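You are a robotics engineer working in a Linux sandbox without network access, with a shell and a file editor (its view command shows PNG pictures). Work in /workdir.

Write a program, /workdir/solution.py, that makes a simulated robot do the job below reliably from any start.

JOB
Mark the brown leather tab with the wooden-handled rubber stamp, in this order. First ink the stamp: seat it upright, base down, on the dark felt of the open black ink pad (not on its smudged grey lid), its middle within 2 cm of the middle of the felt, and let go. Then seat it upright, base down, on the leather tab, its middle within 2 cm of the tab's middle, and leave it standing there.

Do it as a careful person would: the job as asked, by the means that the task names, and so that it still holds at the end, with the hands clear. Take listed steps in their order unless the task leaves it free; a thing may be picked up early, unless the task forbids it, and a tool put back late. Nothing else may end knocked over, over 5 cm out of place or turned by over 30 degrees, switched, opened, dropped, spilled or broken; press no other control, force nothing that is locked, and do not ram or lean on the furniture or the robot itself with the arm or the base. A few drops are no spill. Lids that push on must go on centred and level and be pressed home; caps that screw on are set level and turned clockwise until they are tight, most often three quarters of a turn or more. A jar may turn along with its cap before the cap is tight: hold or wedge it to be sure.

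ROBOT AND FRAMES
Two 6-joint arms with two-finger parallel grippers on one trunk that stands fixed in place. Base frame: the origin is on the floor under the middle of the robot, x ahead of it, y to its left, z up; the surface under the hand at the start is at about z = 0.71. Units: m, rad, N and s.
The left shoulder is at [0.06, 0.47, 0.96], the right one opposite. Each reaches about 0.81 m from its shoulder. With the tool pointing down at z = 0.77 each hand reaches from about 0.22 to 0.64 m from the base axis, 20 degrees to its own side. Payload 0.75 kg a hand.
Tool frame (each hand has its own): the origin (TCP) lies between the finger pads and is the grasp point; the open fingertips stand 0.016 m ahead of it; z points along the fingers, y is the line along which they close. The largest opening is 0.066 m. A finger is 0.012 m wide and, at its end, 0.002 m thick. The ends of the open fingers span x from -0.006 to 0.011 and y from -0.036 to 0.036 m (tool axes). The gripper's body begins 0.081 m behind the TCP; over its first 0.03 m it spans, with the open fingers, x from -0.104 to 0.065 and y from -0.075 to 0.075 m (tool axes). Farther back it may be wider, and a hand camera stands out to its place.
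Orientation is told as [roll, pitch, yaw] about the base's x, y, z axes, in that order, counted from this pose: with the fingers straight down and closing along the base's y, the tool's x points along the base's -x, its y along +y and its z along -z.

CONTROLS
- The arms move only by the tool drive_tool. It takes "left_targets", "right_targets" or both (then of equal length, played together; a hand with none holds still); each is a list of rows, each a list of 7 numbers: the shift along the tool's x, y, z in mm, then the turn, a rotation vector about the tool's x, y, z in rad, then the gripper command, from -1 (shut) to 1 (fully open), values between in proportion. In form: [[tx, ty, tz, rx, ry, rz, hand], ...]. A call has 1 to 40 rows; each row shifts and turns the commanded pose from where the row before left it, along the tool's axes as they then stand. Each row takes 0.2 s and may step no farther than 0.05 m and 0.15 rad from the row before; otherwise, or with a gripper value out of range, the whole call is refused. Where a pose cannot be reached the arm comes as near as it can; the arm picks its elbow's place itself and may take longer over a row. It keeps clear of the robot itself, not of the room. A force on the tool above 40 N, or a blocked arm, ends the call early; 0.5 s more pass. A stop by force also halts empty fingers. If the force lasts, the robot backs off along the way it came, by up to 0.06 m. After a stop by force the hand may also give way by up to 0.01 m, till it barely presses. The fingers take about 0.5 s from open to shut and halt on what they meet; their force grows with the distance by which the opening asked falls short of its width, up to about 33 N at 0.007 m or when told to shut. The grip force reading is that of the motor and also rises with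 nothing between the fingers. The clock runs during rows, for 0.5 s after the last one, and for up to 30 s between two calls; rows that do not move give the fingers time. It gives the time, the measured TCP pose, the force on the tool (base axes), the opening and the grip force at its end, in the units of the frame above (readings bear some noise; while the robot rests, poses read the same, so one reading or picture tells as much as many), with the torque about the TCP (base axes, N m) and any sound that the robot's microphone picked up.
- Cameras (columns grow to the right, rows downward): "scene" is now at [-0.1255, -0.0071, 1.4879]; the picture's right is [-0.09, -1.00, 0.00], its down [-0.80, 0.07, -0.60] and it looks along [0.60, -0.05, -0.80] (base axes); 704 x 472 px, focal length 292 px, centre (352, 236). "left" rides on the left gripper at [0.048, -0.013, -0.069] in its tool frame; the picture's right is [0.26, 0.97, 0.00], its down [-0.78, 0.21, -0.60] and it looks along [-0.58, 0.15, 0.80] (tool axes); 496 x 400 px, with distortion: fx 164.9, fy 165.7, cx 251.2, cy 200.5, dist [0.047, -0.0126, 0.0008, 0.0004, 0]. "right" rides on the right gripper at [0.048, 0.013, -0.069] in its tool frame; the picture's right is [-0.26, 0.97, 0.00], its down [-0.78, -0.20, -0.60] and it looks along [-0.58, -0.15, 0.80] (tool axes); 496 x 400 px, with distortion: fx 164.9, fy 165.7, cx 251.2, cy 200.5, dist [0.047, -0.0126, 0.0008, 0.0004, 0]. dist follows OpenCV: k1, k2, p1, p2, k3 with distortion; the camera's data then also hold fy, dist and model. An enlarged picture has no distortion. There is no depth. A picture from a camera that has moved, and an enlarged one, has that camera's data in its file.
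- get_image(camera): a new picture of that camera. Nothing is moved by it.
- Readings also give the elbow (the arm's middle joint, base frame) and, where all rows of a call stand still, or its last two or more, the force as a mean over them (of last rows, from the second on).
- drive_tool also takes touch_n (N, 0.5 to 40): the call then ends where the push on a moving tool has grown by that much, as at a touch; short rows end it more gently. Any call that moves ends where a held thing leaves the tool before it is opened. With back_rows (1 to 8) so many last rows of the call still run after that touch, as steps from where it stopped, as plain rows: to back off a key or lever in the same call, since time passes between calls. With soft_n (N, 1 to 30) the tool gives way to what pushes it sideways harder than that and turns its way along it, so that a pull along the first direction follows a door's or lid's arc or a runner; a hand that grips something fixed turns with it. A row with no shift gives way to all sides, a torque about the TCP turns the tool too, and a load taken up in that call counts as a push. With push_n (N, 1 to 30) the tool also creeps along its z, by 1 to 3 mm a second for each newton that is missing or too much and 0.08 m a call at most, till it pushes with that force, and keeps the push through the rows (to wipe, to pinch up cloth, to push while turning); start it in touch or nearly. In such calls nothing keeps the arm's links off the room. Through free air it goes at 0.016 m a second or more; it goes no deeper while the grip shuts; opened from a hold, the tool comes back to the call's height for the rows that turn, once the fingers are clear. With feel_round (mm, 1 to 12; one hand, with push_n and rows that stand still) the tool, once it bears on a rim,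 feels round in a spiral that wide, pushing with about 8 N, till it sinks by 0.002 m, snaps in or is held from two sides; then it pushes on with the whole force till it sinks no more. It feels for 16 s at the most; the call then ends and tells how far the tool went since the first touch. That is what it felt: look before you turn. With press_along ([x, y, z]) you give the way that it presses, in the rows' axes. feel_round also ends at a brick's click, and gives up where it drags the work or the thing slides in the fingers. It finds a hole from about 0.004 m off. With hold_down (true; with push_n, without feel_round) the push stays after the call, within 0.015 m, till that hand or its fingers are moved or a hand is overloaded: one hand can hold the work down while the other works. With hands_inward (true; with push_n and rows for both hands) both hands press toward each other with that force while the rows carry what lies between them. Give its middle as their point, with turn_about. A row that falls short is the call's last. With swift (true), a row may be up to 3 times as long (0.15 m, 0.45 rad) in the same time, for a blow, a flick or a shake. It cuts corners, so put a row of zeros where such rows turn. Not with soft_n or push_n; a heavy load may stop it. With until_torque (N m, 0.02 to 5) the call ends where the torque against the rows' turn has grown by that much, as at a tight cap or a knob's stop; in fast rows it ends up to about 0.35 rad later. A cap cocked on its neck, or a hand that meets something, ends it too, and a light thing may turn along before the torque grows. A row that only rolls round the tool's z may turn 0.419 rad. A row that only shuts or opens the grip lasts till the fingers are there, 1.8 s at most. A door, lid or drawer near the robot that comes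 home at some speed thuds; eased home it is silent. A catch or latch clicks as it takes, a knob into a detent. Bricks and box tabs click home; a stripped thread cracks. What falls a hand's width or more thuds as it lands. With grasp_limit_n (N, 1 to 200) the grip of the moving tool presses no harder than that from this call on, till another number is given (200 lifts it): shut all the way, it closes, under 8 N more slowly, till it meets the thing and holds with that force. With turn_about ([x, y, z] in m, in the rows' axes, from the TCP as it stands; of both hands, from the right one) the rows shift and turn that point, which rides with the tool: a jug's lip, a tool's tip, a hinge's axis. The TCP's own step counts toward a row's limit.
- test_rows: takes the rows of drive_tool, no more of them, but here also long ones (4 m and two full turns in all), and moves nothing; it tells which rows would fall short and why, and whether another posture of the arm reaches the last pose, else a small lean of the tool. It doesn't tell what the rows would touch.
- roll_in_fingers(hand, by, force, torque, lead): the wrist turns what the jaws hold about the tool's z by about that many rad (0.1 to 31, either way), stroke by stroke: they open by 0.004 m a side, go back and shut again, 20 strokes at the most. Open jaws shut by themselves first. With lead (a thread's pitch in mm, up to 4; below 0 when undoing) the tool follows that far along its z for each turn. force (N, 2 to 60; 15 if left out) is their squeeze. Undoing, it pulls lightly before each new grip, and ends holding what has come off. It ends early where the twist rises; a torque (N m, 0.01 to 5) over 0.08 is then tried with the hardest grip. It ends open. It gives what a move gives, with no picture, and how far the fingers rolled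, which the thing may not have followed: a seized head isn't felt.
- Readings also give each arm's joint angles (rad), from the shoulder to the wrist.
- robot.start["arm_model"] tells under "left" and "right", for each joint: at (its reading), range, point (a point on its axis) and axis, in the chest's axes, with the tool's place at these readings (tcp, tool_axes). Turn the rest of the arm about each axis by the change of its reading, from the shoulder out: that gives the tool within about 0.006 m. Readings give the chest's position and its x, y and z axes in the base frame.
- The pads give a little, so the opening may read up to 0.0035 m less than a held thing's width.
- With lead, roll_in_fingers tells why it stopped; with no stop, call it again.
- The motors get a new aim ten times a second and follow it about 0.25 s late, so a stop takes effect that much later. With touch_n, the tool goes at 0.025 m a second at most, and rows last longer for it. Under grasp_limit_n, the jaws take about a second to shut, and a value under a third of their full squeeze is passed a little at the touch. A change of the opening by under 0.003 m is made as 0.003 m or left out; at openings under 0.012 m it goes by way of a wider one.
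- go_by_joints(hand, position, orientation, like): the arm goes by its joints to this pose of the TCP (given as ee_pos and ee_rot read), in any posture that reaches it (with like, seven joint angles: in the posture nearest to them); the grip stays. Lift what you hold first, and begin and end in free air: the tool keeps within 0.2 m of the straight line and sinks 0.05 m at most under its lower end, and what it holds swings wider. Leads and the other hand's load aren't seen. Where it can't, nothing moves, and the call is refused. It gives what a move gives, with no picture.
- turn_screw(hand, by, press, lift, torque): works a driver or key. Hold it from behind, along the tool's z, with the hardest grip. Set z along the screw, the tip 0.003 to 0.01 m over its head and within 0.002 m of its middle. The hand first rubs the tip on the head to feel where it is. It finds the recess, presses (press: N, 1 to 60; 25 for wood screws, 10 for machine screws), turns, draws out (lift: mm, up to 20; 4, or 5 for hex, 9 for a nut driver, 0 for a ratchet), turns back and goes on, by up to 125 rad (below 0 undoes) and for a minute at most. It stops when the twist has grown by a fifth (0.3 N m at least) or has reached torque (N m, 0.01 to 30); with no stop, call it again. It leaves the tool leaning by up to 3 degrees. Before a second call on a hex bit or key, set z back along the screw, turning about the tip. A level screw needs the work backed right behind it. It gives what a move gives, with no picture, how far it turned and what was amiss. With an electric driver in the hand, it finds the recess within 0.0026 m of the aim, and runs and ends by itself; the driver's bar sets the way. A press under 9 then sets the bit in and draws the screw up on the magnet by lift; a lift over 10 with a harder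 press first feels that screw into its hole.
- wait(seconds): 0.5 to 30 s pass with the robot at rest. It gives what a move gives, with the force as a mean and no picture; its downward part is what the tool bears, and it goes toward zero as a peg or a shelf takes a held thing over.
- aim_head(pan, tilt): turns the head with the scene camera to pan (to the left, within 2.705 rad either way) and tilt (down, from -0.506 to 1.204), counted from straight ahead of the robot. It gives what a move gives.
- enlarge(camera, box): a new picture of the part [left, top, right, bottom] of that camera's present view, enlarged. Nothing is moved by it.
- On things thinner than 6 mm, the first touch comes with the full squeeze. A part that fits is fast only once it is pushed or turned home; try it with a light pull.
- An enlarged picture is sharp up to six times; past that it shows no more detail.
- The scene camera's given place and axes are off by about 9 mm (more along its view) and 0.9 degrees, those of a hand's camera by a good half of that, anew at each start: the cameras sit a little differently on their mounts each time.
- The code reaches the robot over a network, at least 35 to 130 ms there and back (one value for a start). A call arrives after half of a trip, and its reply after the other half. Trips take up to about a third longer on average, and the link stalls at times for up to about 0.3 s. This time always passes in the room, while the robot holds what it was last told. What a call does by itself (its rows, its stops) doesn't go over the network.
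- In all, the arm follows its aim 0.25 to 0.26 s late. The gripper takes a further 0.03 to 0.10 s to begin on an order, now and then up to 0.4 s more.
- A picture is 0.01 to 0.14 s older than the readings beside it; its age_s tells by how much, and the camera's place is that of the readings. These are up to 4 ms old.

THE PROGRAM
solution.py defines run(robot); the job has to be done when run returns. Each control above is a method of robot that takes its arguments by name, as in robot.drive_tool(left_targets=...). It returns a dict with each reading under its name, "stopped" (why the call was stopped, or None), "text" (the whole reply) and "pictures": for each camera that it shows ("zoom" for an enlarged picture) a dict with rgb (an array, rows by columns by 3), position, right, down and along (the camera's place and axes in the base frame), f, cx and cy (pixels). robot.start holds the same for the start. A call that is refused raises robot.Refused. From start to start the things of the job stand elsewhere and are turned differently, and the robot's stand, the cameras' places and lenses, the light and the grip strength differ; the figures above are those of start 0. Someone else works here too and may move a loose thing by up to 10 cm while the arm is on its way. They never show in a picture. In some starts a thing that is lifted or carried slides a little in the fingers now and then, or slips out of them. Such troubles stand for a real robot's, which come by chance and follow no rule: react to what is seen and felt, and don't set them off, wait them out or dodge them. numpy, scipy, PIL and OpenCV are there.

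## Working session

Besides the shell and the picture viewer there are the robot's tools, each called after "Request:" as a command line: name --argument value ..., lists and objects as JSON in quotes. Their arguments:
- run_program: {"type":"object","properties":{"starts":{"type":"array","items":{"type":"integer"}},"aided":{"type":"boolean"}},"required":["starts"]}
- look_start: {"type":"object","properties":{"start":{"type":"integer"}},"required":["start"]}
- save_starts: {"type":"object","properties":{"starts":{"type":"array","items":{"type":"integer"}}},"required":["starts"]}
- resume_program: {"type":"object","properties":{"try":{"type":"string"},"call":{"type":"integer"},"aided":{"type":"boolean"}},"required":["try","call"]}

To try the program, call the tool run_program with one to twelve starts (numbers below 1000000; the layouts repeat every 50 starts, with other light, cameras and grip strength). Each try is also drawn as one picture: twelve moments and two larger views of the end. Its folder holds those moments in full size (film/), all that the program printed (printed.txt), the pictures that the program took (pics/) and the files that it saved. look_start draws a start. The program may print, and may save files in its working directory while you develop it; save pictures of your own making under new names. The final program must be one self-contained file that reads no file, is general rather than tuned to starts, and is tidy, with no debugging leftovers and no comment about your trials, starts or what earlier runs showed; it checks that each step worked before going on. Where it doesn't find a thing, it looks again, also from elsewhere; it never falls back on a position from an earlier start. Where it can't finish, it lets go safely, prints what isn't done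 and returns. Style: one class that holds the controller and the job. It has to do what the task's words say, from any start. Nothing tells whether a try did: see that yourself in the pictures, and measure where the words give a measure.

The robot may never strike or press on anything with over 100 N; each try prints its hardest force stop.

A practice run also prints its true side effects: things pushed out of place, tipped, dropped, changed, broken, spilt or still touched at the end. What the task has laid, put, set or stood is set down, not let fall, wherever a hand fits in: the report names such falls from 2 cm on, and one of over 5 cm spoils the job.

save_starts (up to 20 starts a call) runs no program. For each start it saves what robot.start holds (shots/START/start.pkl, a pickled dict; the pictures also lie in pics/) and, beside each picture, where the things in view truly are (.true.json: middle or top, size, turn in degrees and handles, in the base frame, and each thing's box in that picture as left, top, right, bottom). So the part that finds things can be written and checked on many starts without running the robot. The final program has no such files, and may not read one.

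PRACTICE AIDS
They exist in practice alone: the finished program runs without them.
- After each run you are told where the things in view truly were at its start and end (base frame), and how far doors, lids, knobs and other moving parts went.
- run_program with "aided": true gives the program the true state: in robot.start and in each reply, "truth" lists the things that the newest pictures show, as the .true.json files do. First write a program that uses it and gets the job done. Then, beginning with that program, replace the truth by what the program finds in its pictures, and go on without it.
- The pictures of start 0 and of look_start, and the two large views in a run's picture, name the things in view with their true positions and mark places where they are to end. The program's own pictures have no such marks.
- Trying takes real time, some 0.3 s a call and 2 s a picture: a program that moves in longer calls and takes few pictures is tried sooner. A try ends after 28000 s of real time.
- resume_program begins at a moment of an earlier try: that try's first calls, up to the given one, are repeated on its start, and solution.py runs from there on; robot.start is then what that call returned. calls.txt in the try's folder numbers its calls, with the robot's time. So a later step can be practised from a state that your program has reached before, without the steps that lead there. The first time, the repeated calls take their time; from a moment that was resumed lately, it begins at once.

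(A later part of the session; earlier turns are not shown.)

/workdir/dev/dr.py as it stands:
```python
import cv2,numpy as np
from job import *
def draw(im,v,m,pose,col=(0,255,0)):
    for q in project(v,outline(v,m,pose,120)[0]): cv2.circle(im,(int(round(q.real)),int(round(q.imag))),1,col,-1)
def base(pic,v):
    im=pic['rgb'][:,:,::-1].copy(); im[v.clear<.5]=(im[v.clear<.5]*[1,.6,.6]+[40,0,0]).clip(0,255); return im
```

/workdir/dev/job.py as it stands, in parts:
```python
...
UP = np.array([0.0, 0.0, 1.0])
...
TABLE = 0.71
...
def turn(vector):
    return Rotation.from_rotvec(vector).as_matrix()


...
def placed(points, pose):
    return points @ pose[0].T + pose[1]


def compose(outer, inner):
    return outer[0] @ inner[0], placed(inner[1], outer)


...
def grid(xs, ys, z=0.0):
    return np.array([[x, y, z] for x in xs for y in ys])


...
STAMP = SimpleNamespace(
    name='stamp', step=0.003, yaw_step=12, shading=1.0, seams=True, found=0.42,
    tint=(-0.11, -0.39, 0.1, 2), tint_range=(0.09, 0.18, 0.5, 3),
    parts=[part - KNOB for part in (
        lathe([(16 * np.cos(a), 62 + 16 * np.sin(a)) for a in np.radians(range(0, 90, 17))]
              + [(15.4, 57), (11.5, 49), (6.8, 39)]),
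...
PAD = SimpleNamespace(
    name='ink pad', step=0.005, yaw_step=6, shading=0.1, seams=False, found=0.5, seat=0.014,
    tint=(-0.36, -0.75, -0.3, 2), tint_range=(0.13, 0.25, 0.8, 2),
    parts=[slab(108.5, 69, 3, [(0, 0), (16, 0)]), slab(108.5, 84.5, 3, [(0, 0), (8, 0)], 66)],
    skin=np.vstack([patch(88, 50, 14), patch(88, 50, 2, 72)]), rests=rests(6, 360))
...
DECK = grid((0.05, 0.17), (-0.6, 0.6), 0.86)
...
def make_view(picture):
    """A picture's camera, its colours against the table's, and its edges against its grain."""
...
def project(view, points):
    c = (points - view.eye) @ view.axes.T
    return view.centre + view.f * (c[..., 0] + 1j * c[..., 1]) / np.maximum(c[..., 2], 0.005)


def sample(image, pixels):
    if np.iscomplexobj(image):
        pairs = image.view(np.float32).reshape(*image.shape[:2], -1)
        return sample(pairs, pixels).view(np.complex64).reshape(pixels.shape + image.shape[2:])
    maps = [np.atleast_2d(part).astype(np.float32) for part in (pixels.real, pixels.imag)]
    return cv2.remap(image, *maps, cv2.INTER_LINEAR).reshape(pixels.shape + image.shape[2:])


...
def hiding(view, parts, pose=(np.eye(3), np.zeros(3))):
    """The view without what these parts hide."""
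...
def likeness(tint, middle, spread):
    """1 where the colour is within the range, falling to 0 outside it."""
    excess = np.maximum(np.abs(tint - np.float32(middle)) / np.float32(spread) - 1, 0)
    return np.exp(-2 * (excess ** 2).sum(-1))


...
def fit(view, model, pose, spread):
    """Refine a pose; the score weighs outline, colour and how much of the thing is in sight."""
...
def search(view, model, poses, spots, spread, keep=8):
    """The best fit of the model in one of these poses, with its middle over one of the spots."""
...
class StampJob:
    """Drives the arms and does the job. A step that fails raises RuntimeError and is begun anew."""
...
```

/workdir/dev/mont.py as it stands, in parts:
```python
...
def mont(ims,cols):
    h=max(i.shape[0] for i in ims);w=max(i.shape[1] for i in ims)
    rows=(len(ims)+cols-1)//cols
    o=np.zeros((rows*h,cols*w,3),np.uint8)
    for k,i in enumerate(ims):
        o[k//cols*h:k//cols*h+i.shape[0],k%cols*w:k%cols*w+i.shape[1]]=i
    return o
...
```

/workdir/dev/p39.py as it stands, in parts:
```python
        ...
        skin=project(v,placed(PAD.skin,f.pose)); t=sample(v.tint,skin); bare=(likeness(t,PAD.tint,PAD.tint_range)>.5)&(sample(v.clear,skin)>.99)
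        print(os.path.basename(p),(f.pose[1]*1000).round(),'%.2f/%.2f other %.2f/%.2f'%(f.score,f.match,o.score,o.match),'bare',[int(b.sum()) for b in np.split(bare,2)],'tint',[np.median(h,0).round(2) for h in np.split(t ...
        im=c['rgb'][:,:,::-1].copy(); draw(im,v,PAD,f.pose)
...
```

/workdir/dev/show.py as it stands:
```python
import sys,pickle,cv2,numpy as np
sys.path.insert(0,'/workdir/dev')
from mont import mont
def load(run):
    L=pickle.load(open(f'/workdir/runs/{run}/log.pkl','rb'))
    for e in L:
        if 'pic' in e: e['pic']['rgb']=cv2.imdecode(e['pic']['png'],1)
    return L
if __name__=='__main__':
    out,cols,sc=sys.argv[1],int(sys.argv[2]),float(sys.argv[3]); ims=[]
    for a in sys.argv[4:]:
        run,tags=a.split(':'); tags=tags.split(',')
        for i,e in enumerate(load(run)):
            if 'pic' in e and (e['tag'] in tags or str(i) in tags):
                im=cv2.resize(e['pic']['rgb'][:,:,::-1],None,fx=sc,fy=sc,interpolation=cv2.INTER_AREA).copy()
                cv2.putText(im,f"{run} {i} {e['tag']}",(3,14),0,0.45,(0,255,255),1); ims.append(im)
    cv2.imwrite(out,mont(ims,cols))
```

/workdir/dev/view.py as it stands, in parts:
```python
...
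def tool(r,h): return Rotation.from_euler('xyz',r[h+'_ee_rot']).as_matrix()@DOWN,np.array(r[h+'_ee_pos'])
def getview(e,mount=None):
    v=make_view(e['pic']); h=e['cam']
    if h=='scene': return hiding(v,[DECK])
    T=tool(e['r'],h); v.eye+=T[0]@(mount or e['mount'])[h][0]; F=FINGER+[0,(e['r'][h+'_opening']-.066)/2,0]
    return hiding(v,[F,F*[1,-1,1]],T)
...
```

View /workdir/dev/m1.png

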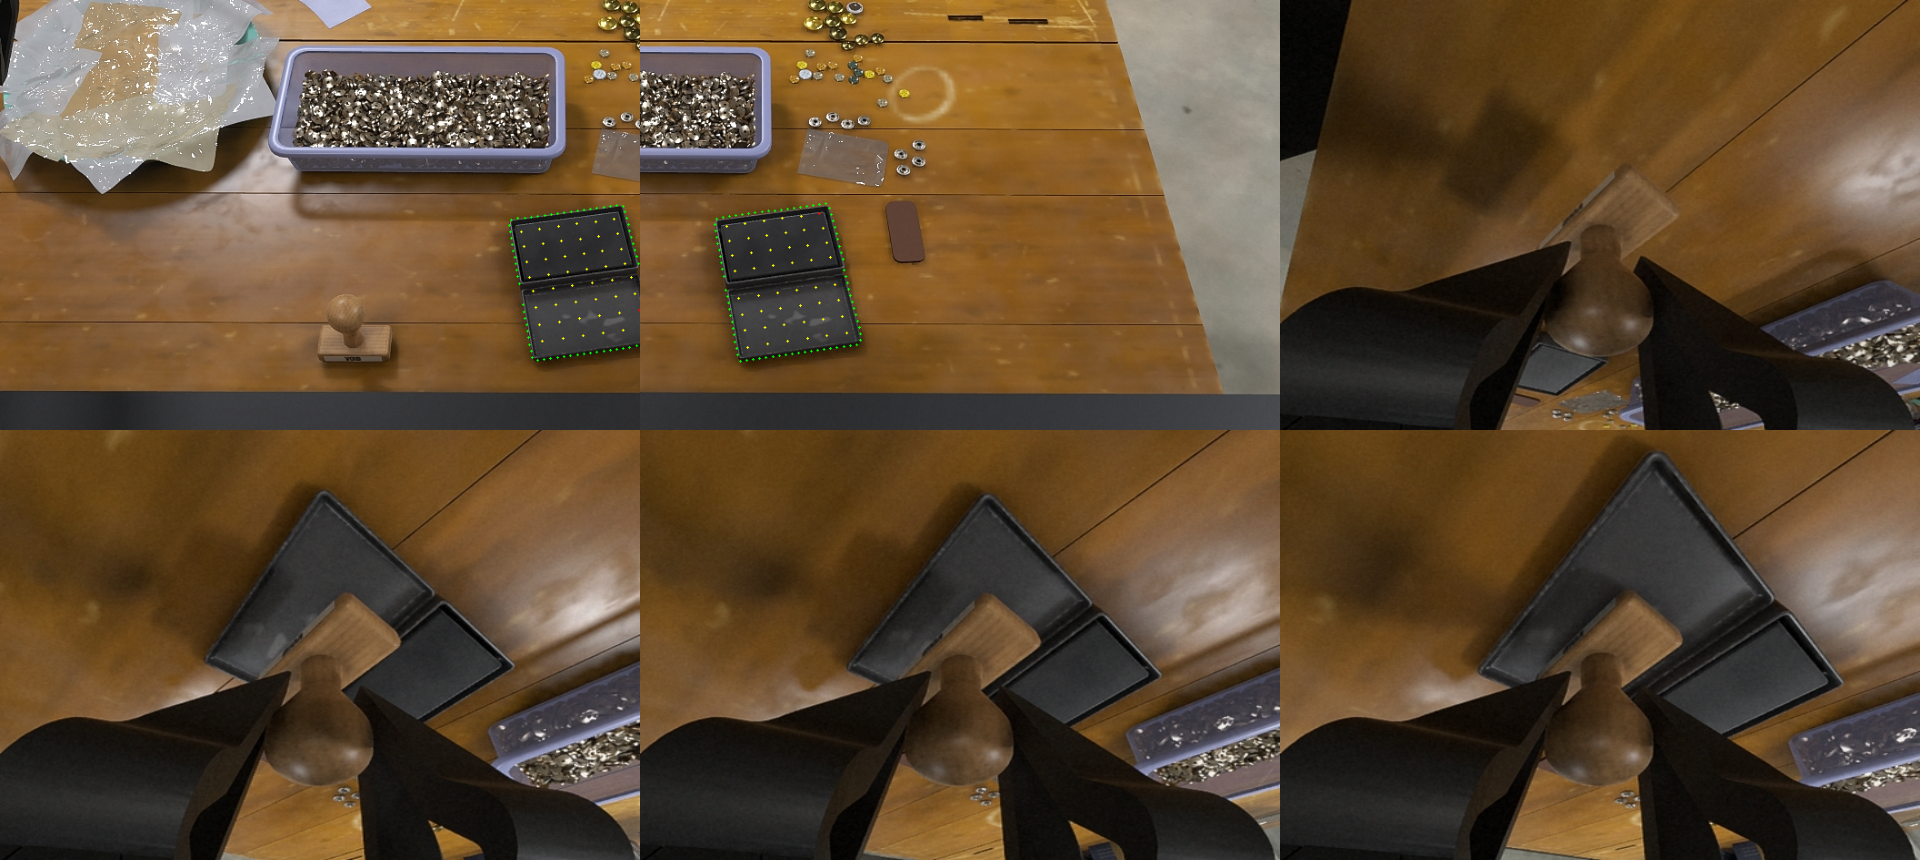

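```bash
cd /workdir && ls shots | tr '\n' ' '; echo; ls runs | cut -c1-3 | uniq -c | tr '\n' ' '; echo; ls runs/*/log.pkl | wc -l; cat > dev/padset.py <<'EOF'
# all views of the pad, each with the pose fitted from the true side and from the wrong side
import sys,glob,os,json
sys.path.insert(0,'/workdir/dev')
from view import *
FLIP=turn(UP*np.pi),np.array([0,.0735,0])
UN={'016_start30':(.381,-.182,138),'016_start31':(.376,-.088,-92),'016_start32':(.373,-.149,86),'016_start33':(.295,.119,161),'016_start34':(.296,.042,-61),
'017_start35':(.267,-.06,49),'017_start36':(.275,-.04,-49),'017_start37':(.37,-.091,3),'017_start38':(.513,.008,-179),'017_start39':(.381,-.025,99),'017_start40':(.301,.016,-140),'017_start41':(.355,-.052,62)}
def pic(p):
    d=json.load(open(p[:-4]+'.json')); d['rgb']=cv2.imread(p)[:,:,::-1].copy(); return d
def near(v,x,y,yaw,spread):
    R=turn(UP*np.radians(yaw)); span=np.arange(-.034,.035,.004); mid=placed(PAD.skin.mean(0),(R,np.array([x,y,0])))*[1,1,0]+UP*TABLE
    hand=spread is StampJob.HAND_SPREAD
    return search(v,PAD,[(turn(UP*a)@R,UP*l) for a in ((-.1,0,.1) if hand else (0,)) for l in ((-.008,0,.008) if hand else (0,))],grid(span,span)+mid,spread)
out=[]
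def add(run,i,kind,c,v,t):
    sp=StampJob.SCENE_SPREAD if kind=='scene' else StampJob.HAND_SPREAD
    f=near(v,*t,sp)
    if f.score<.35: return
    o=fit(v,PAD,compose(f.pose,FLIP),sp)
    out.append(dict(run=run,i=i,kind=kind,png=cv2.imencode('.png',c['rgb'])[1],cam={k:x for k,x in c.items() if k not in('rgb','png')},eye=v.eye,clear=np.packbits(v.clear>.5),t=t,
        true=(f.pose,f.score,f.visible),wrong=(o.pose,o.score,o.visible)))
for d in sorted(glob.glob('/workdir/runs/00[78]_*')+glob.glob('/workdir/runs/01[0-7]*'))[int(sys.argv[1])::2]:
    run=os.path.basename(d)
    if run in UN:
        P=sorted(glob.glob(d+'/pics/*.png')); S=[i for i,p in enumerate(P) if p.endswith('scene.png')][1:]
        for k in S[:1]+S[-2:-1]:
            for j in (k+1,k+2): c=pic(P[j]); add(run,j,'scene',c,hiding(make_view(c),[DECK]),UN[run])
        continue
    L=load(run); S=[i for i,e in enumerate(L) if e['cam']=='scene']; n=0
    for i,e in enumerate(L):
        t=[t for t in L[max(i,1)]['truth'] if t['name']=='ink pad' and 'top' in t]
        if not t: continue
        t=(*t[0]['top'][:2],t[0]['yaw'])
        if e['cam']=='scene':
            if i in S[:2]+S[-4:-2]: add(run,i,'scene',e['pic'],getview(e),t)
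        elif e['tag']=='look_past_load' or e.get('load'):
            if not e.get('load') or 'mount' not in e or run<'010': continue
            v=getview(e); T=tool(e['r'],e['cam']); P=compose(T,e['load']['pose'])
            if np.hypot(*(P[1][:2]-t[:2]))<.1: add(run,i,'hand',e['pic'],hiding(v,STAMP.parts,P),t)
pickle.dump(out,open(f'/workdir/dev/padset{sys.argv[1]}.pkl','wb')); print(len(out))
EOF
(OMP_NUM_THREADS=1 python3 dev/padset.py 0 > dev/f1.txt 2>&1 & OMP_NUM_THREADS=1 python3 dev/padset.py 1 > dev/f2.txt 2>&1; wait); tail -5 dev/f1.txt dev/f2.txt
```

```text
0 1 10 11 12 13 14 15 16 17 18 19 2 20 21 22 23 24 25 26 27 28 29 3 4 5 6 7 8 9 
      1 003       1 004       6 005       1 006       1 007       4 008       1 009       8 010       6 011       4 012       3 013       6 014       4 015       5 016       7 017 
45tail: option used in invalid context -- 5
```

```bash
cd /workdir && cat dev/f1.txt dev/f2.txt | tail -n 12; cat > dev/padlib.py <<'EOF'
import sys,pickle
sys.path.insert(0,'/workdir/dev')
from view import *
def padset():
    D=sum((pickle.load(open(f'/workdir/dev/padset{k}.pkl','rb')) for k in (0,1)),[]); D.sort(key=lambda d:(d['run'],d['i']))
    for d in D: d['rgb']=cv2.imdecode(d['png'],1)
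    return D
def viewof(d):
    v=make_view({**d['cam'],'rgb':d['rgb']}); v.eye=d['eye']; v.clear=np.unpackbits(d['clear'])[:v.clear.size].reshape(v.clear.shape).astype(np.float32); return v
def rect(d,v,pose,s=1.1):
    xs=np.arange(-60,60,s)/1000; ys=np.arange(-42,116,s)/1000
    g=np.array([[[x,y,.014 if y<.036 else .003] for x in xs] for y in ys]); q=project(v,placed(g,pose))
    im=sample(d['rgb'][:,:,::-1].astype(np.float32),q); c=sample(v.clear,q)
    im=np.clip(im*2,0,255); im[c<.5]*=[1,.3,.3]; return im.astype(np.uint8)
EOF
cat > dev/padshow.py <<'EOF'
from padlib import *
D=padset(); kind=sys.argv[1]; ims=[]; seen={}
for d in D:
    if d['kind']!=kind: continue
    if d['run'] not in seen or (kind=='scene' and d['i']<4 and d['true'][2]>seen[d['run']]['true'][2]): seen[d['run']]=d
for d in seen.values():
    im=rect(d,viewof(d),d['true'][0]); cv2.putText(im,d['run'][9:]+' %.2f/%.2f'%(d['true'][1],d['wrong'][1]),(1,10),0,.35,(0,255,255),1); ims.append(im)
cv2.imwrite('/workdir/dev/m1.png',mont(ims,12)); print(len(ims))
EOF
cd dev; OMP_NUM_THREADS=1 python3 padshow.py hand; cp m1.png m2.png;  OMP_NUM_THREADS=1 python3 padshow.py scene
```

```text
Traceback (most recent call last):
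  File "/workdir/dev/padset.py", line 40, in <module>
    pickle.dump(out,open(f'/workdir/dev/padset{sys.argv[1]}.pkl','wb')); print(len(out))
    ^^^^^^
NameError: name 'pickle' is not defined. Did you forget to import 'pickle'?
Traceback (most recent call last):
  File "/workdir/dev/padset.py", line 40, in <module>
    pickle.dump(out,open(f'/workdir/dev/padset{sys.argv[1]}.pkl','wb')); print(len(out))
    ^^^^^^
NameError: name 'pickle' is not defined. Did you forget to import 'pickle'?Traceback (most recent call last):
  File "/workdir/dev/padshow.py", line 2, in <module>
    D=padset(); kind=sys.argv[1]; ims=[]; seen={}
  File "/workdir/dev/padlib.py", line 5, in padset
    D=sum((pickle.load(open(f'/workdir/dev/padset{k}.pkl','rb')) for k in (0,1)),[]); D.sort(key=lambda d:(d['run'],d['i']))
  File "/workdir/dev/padlib.py", line 5, in <genexpr>
    D=sum((pickle.load(open(f'/workdir/dev/padset{k}.pkl','rb')) for k in (0,1)),[]); D.sort(key=lambda d:(d['run'],d['i']))
                       ~~~~^^^^^^^^^^^^^^^^^^^^^^^^^^^^^^^^^^^^
FileNotFoundError: [Errno 2] No such file or directory: '/workdir/dev/padset0.pkl'
Traceback (most recent call last):
  File "/workdir/dev/padshow.py", line 2, in <module>
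    D=padset(); kind=sys.argv[1]; ims=[]; seen={}
  File "/workdir/dev/padlib.py", line 5, in padset
    D=sum((pickle.load(open(f'/workdir/dev/padset{k}.pkl','rb')) for k in (0,1)),[]); D.sort(key=lambda d:(d['run'],d['i']))
  File "/workdir/dev/padlib.py", line 5, in <genexpr>
    D=sum((pickle.load(open(f'/workdir/dev/padset{k}.pkl','rb')) for k in (0,1)),[]); D.sort(key=lambda d:(d['run'],d['i']))
                       ~~~~^^^^^^^^^^^^^^^^^^^^^^^^^^^^^^^^^^^^
FileNotFoundError: [Errno 2] No such file or directory: '/workdir/dev/padset0.pkl'
```

View /workdir/dev/m1.png

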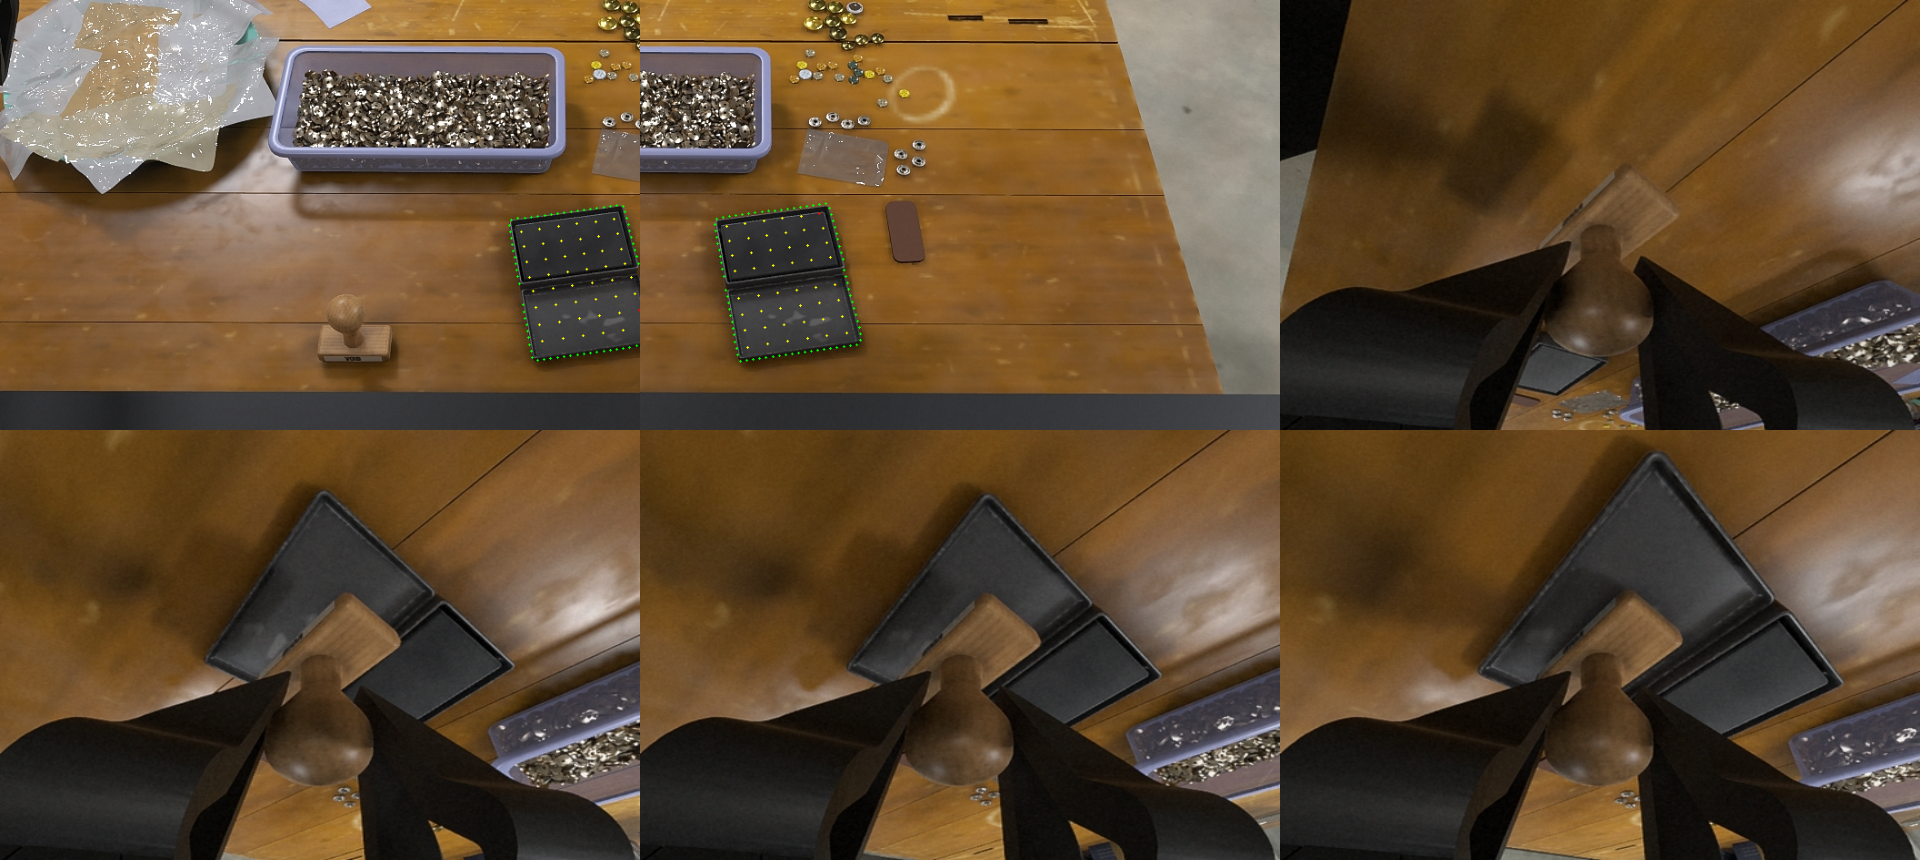

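View /workdir/dev/m2.png

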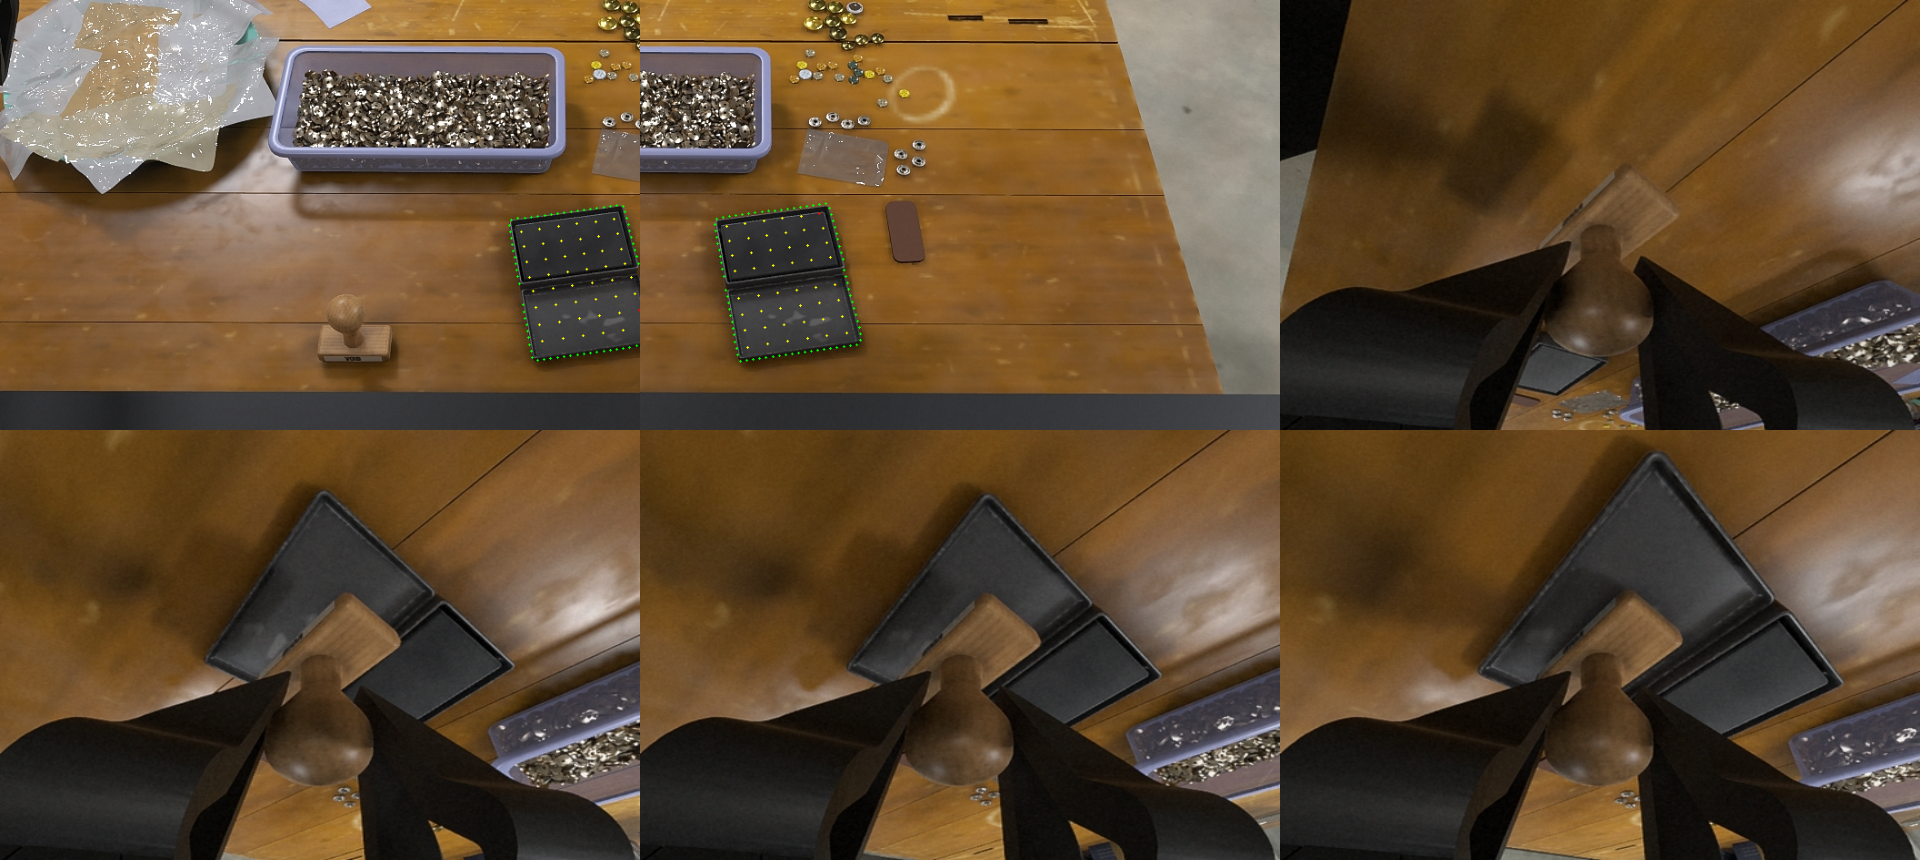

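```bash
cd /workdir && sed -i 's/^import sys,glob,os,json$/import sys,glob,os,json,pickle/' dev/padset.py && (OMP_NUM_THREADS=1 python3 dev/padset.py 0 > dev/f1.txt 2>&1 & OMP_NUM_THREADS=1 python3 dev/padset.py 1 > dev/f2.txt 2>&1; wait); cat dev/f1.txt dev/f2.txt | tail; cd dev; rm -f m1.png m2.png; OMP_NUM_THREADS=1 python3 padshow.py hand && cp m1.png m2.png;  OMP_NUM_THREADS=1 python3 padshow.py scene
```

```text
164
163
31
48
```

View /workdir/dev/m1.png

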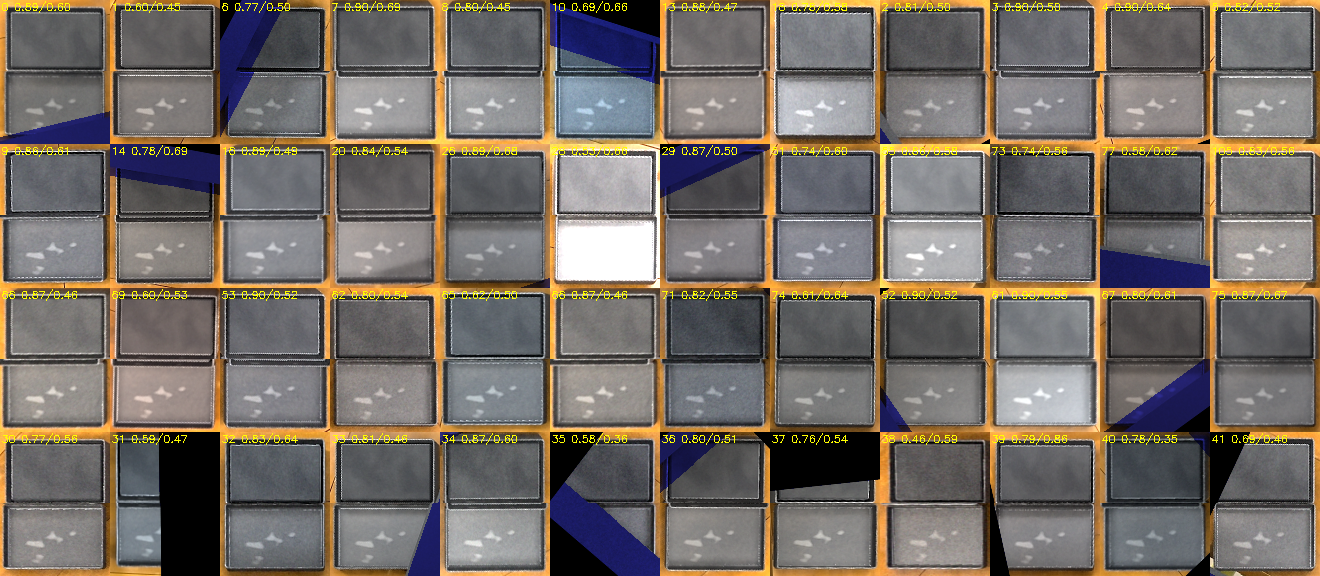

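View /workdir/dev/m2.png

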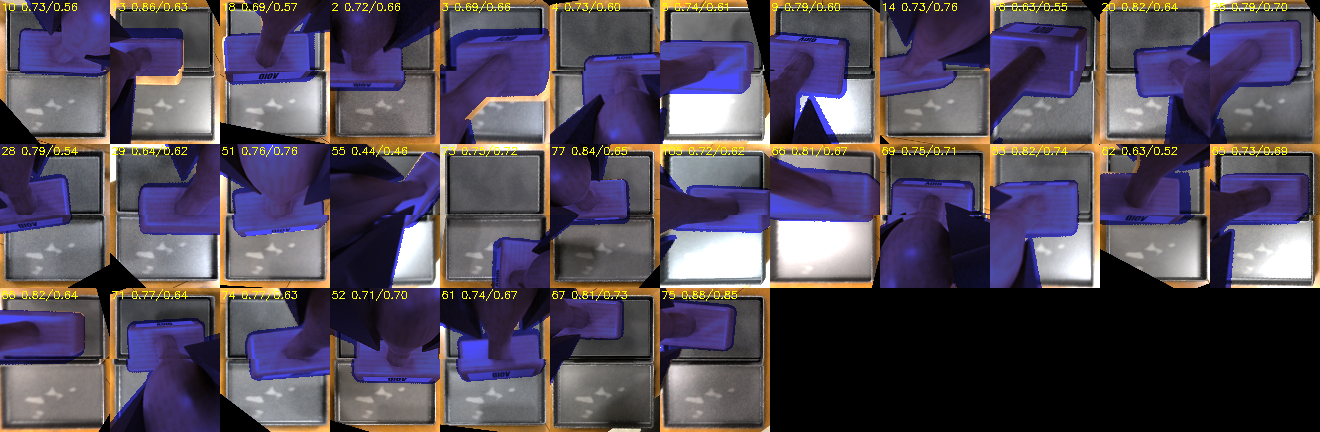

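```bash
cd /workdir/dev && cat > cues.py <<'EOF'
from padlib import *
D=padset(); R=[]
def halves(v,pose):
    out=[]
    for y,z in ((0,.014),(.0735,.003)):
        g=grid(np.arange(-.04,.041,.002),y+np.arange(-.022,.023,.002),z).reshape(41,-1,3)
        q=project(v,placed(g,pose)); t=sample(v.tint,q)
        use=(likeness(t[...,:2],PAD.tint[:2],PAD.tint_range[:2])>.5)&(sample(v.clear,q)>.99)
        use=cv2.erode(use.astype(np.uint8),np.ones((3,3)))>0
        b=np.ascontiguousarray(t[...,2])
        if use.sum()<40: out.append((np.nan,np.nan,use.mean())); continue
        inner=cv2.erode(use.astype(np.uint8),np.ones((5,5)))>0
        top=cv2.morphologyEx(cv2.blur(b,(2,2)),cv2.MORPH_TOPHAT,np.ones((7,7)))
        out.append((np.median(b[use]),np.percentile(top[inner],96) if inner.sum()>40 else np.nan,use.mean()))
    return np.array(out)
for d in D:
    v=viewof(d); a=halves(v,d['true'][0]); b=halves(v,d['wrong'][0])
    R.append((d['kind'],d['run'],d['i'],d['true'][1]-d['wrong'][1],a[1,0]-a[0,0],b[0,0]-b[1,0],a[1,1]-a[0,1],b[0,1]-b[1,1],a[0,2],a[1,2],d['true'][2]))
pickle.dump(R,open('cues.pkl','wb'))
np.set_printoptions(precision=2,suppress=True,linewidth=200)
for kind in ('scene','hand'):
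    r=[x for x in R if x[0]==kind]; A=np.array([x[3:] for x in r]); print(kind,len(r))
    for k,n in enumerate(('outline','dark','dark(w)','smudge','smudge(w)')): print('  %-10s'%n,np.nanpercentile(A[:,k],[0,2,5,25,50,75,100]),'nan',np.isnan(A[:,k]).sum())
    for k in (1,3):
        for j in np.argsort(A[:,k])[:6]: print('     ',k,r[j][1:3],A[j])
    for j in np.where(np.isnan(A[:,1]))[0][:14]: print('      nan',r[j][1:3],A[j])
EOF
OMP_NUM_THREADS=1 python3 cues.py
```

```text
scene 178
  outline    [-0.18 -0.11 -0.05  0.11  0.23  0.3   0.44] nan 0
  dark       [0.03 0.16 0.2  0.31 0.44 0.58 0.8 ] nan 13
  dark(w)    [-0.01  0.13  0.2   0.31  0.43  0.58  0.8 ] nan 13
  smudge     [-0.3  -0.25 -0.16 -0.05  0.08  0.13  0.21] nan 16
  smudge(w)  [-0.23 -0.12 -0.08  0.02  0.08  0.13  0.18] nan 18
      1 ('013_start105', 28) [ 0.18  0.03 -0.01  0.08  0.07  1.    0.51  1.  ]
      1 ('013_start105', 27) [0.18 0.06 0.01 0.04 0.06 1.   0.39 0.7 ]
      1 ('017_start39', 17) [0.03 0.15 0.13 0.21 0.02 1.   0.48 1.  ]
      1 ('017_start39', 16) [-0.06  0.15  0.13  0.2   0.02  1.    0.48  0.84]
      1 ('007_start0', 1) [0.29 0.16 0.15 0.17 0.14 1.   0.88 0.72]
      1 ('007_start0', 0) [-0.01  0.16  0.16 -0.02 -0.01  0.38  0.1   0.32]
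      3 ('016_start32', 26) [ 0.23  0.56  0.52 -0.3   0.06  0.49  1.    1.  ]
      3 ('017_start38', 16) [-0.07  0.74  0.73 -0.26 -0.03  0.41  1.    1.  ]
      3 ('010_start18', 18) [ 0.17  0.67  0.61 -0.26 -0.03  0.51  1.    1.  ]
      3 ('012_start77', 24) [-0.08  0.62  0.59 -0.25 -0.18  0.47  0.64  0.67]
      3 ('012_start77', 25) [-0.03  0.62  0.6  -0.24 -0.16  0.47  0.65  0.56]
      3 ('010_start18', 17) [ 0.2   0.66  0.61 -0.23 -0.02  0.52  1.    0.91]
      nan ('008_start1', 0) [0.09  nan  nan  nan  nan 0.86 0.   0.43]
      nan ('008_start1', 10) [-0.03   nan   nan   nan   nan  0.31  0.    0.43]
      nan ('010_start10', 0) [0.03  nan  nan  nan  nan 0.02 1.   0.53]
      nan ('010_start10', 1) [0.03  nan  nan  nan  nan 0.02 1.   0.53]
      nan ('010_start10', 11) [0.03  nan  nan  nan  nan 0.01 0.97 0.53]
      nan ('010_start10', 12) [0.03  nan  nan  nan  nan 0.01 0.98 0.53]
      nan ('010_start9', 0) [0.07  nan  nan  nan  nan 0.97 0.   0.47]
      nan ('010_start9', 21) [0.13  nan  nan  nan  nan 0.43 0.   0.47]
      nan ('011_start29', 28) [0.05  nan  nan  nan  nan 0.03 0.97 0.41]
      nan ('014_start65', 0) [0.11  nan  nan  nan  nan 1.   0.   0.52]
      nan ('014_start65', 11) [0.09  nan  nan  nan  nan 0.38 0.   0.52]
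      nan ('016_start33', 5) [0.11  nan  nan  nan  nan 0.03 0.95 0.37]
      nan ('016_start33', 17) [0.11  nan  nan  nan  nan 0.03 0.95 0.37]
hand 149
  outline    [-0.03 -0.01 -0.    0.03  0.08  0.13  0.32] nan 0
  dark       [-1.29  0.02  0.24  0.42  0.59  0.72  1.44] nan 30
  dark(w)    [-0.05  0.01  0.15  0.4   0.58  0.71  1.48] nan 33
  smudge     [-0.59 -0.32 -0.2  -0.04  0.01  0.08  0.19] nan 50
  smudge(w)  [-0.62 -0.29 -0.14 -0.03  0.02  0.1   0.46] nan 44
      1 ('012_start55', 21) [ 0.03 -1.29   nan   nan   nan  0.06  0.57  0.43]
      1 ('012_start77', 20) [ 0.19 -0.05 -0.05  0.08  0.08  0.26  1.    0.64]
      1 ('015_start52', 63) [ 0.32 -0.   -0.01  0.08  0.09  0.93  0.86  0.52]
      1 ('012_start51', 20) [ 0.03  0.05  0.   -0.59  0.02  0.18  0.51  0.37]
      1 ('013_start105', 33) [0.19 0.19 0.21 0.04 0.01 0.65 0.53 0.61]
      1 ('010_start18', 13) [0.12 0.2  0.23 0.13  nan 0.09 1.   0.54]
      3 ('012_start51', 20) [ 0.03  0.05  0.   -0.59  0.02  0.18  0.51  0.37]
      3 ('011_start28', 9) [ 0.11  0.7   0.68 -0.48 -0.06  0.24  0.37  0.42]
      3 ('015_start67', 44) [ 0.    0.42  0.41 -0.31  0.08  0.15  0.98  0.67]
      3 ('014_start74', 9) [ 0.06  0.67  0.63 -0.31 -0.29  0.22  0.36  0.3 ]
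      3 ('010_start5', 26) [ 0.09  0.92  1.02 -0.21 -0.23  0.17  0.96  0.57]
      3 ('011_start14', 17) [-0.    0.89  0.89 -0.2  -0.15  0.16  0.3   0.5 ]
      nan ('010_start2', 7) [-0.     nan   nan   nan   nan  0.    0.89  0.52]
      nan ('010_start2', 9) [0.16  nan  nan  nan  nan 0.03 0.61 0.4 ]
      nan ('010_start4', 8) [-0.     nan   nan   nan   nan  0.58  0.    0.41]
      nan ('010_start4', 10) [0.04  nan  nan  nan  nan 0.07 0.   0.52]
      nan ('010_start4', 11) [0.03  nan  nan  nan  nan 0.25 0.   0.52]
      nan ('011_start14', 6) [-0.03   nan  0.21   nan   nan  0.01  0.85  0.56]
      nan ('011_start26', 8) [0.09  nan 0.16  nan  nan 0.02 0.87 0.69]
      nan ('012_start51', 16) [0.    nan  nan  nan  nan 0.   0.83 0.61]
      nan ('012_start51', 30) [0.06  nan  nan  nan  nan 0.01 0.86 0.52]
      nan ('012_start55', 9) [-0.03   nan  0.9    nan   nan  0.04  0.26  0.37]
      nan ('012_start55', 10) [-0.     nan  0.87   nan   nan  0.03  0.26  0.35]
      nan ('012_start55', 18) [ 0.22   nan  0.67   nan -0.62  0.    0.17  0.45]
      nan ('012_start55', 20) [0.04  nan  nan  nan  nan 0.02 0.58 0.46]
      nan ('012_start73', 16) [0.07  nan  nan  nan  nan 0.8  0.01 0.55]
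```

```bash
cd /workdir/dev && cat > cues2.py <<'EOF'
from padlib import *
D=padset(); R=[]
def shades(v,pose):
    out=[]
    for y,z in ((0,.014),(.0735,.003)):
        q=project(v,placed(grid(np.linspace(-.04,.04,20),y+np.linspace(-.022,.022,12),z),pose)); t=sample(v.tint,q)
        out.append(t[(likeness(t[:,:2],PAD.tint[:2],PAD.tint_range[:2])>.5)&(sample(v.clear,q)>.99),2])
    return out
for d in D:
    v=viewof(d); R.append((d['kind'],d['run'],d['i'],shades(v,d['true'][0]),shades(v,d['wrong'][0])[::-1]))
np.set_printoptions(precision=2,suppress=True,linewidth=200)
for kind in ('scene','hand'):
    r=[x for x in R if x[0]==kind]
    for p in (50,70,85):
        for n in (25,40,60):
            A=np.array([[np.percentile(s[1],p)-np.percentile(s[0],p) if min(map(len,s))>n else np.nan for s in x[3:]] for x in r])
            lo=np.nan_to_num(A,nan=9).min(1); k=np.argsort(lo)[:4]
            print(kind,p,n,'nan',np.isnan(A).sum(0),np.nanpercentile(A,[0,1,3,10,50]),[(r[j][1][2:],r[j][2]) for j in k[:3]])
EOF
OMP_NUM_THREADS=1 python3 cues2.py; cd ..; grep -nE "stamp 75|stamp 9" runs/013_start66/trace.txt | head -0; python3 - <<'EOF'
import pickle,numpy as np
L=pickle.load(open('/workdir/runs/013_start66/log.pkl','rb')); last=None
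for i,e in enumerate(L):
    t=[t for t in e['truth'] if t['name']=='rubber stamp' and 'centre' in t]
    if t and not e['load']:
        c=(tuple(np.round(t[0]['centre'],2)),round(t[0]['yaw']))
        if c!=last: print(i,e['tag'],np.array(c[0]),c[1])
        last=c
EOF
```

```text
scene 50 25 nan [13 15] [-0.    0.07  0.16  0.21  0.42] [('3_start105', 28), ('3_start105', 27), ('7_start39', 16)]
scene 50 40 nan [21 16] [-0.    0.07  0.18  0.21  0.42] [('3_start105', 28), ('3_start105', 27), ('7_start39', 16)]
scene 50 60 nan [25 28] [-0.    0.06  0.17  0.21  0.41] [('3_start105', 28), ('3_start105', 27), ('7_start39', 16)]
scene 70 25 nan [13 15] [0.01 0.13 0.17 0.2  0.38] [('8_start6', 11), ('3_start105', 28), ('3_start105', 27)]
scene 70 40 nan [21 16] [0.01 0.13 0.18 0.2  0.38] [('8_start6', 11), ('3_start105', 28), ('3_start105', 27)]
scene 70 60 nan [25 28] [0.07 0.14 0.18 0.2  0.38] [('3_start105', 28), ('3_start105', 27), ('7_start0', 1)]
scene 85 25 nan [13 15] [-0.27 -0.21 -0.14  0.09  0.3 ] [('1_start28', 12), ('0_start5', 29), ('2_start55', 24)]
scene 85 40 nan [21 16] [-0.27 -0.21 -0.15  0.09  0.3 ] [('1_start28', 12), ('0_start5', 29), ('2_start55', 24)]
scene 85 60 nan [25 28] [-0.27 -0.21 -0.14  0.09  0.3 ] [('1_start28', 12), ('0_start5', 29), ('2_start55', 24)]
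hand 50 25 nan [37 36] [-0.04 -0.03 -0.    0.28  0.58] [('2_start77', 20), ('2_start51', 20), ('5_start67', 52)]
hand 50 40 nan [48 43] [-0.04 -0.02 -0.    0.29  0.58] [('2_start77', 20), ('2_start51', 20), ('5_start67', 52)]
hand 50 60 nan [68 56] [-0.04 -0.01 -0.    0.28  0.58] [('2_start77', 20), ('5_start67', 52), ('5_start52', 63)]
hand 70 25 nan [37 36] [-0.31 -0.05 -0.    0.27  0.58] [('2_start51', 21), ('2_start51', 20), ('5_start67', 52)]
hand 70 40 nan [48 43] [-0.17 -0.01  0.1   0.29  0.59] [('2_start51', 20), ('5_start52', 63), ('5_start67', 52)]
hand 70 60 nan [68 56] [-0.02 -0.01  0.1   0.28  0.59] [('2_start51', 20), ('5_start52', 63), ('5_start67', 52)]
hand 85 25 nan [37 36] [-0.35 -0.2   0.05  0.28  0.56] [('2_start51', 21), ('2_start51', 20), ('5_start67', 52)]
hand 85 40 nan [48 43] [-0.27 -0.01  0.1   0.29  0.58] [('2_start51', 20), ('2_start51', 21), ('5_start52', 63)]
hand 85 60 nan [68 56] [-0.07 -0.    0.1   0.29  0.59] [('2_start51', 20), ('2_start51', 21), ('5_start52', 63)]
0 survey [0.38 0.28 0.75] -90
11 survey [0.4  0.07 0.73] -99
14 home_in [0.44 0.14 0.73] -99
23 survey [0.41 0.14 0.75] -130
58 transfer [ 0.52 -0.02  0.76] -147
68 survey [ 0.44 -0.11  0.75] -51
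78 transfer [ 0.4  -0.23  0.75] -87
```

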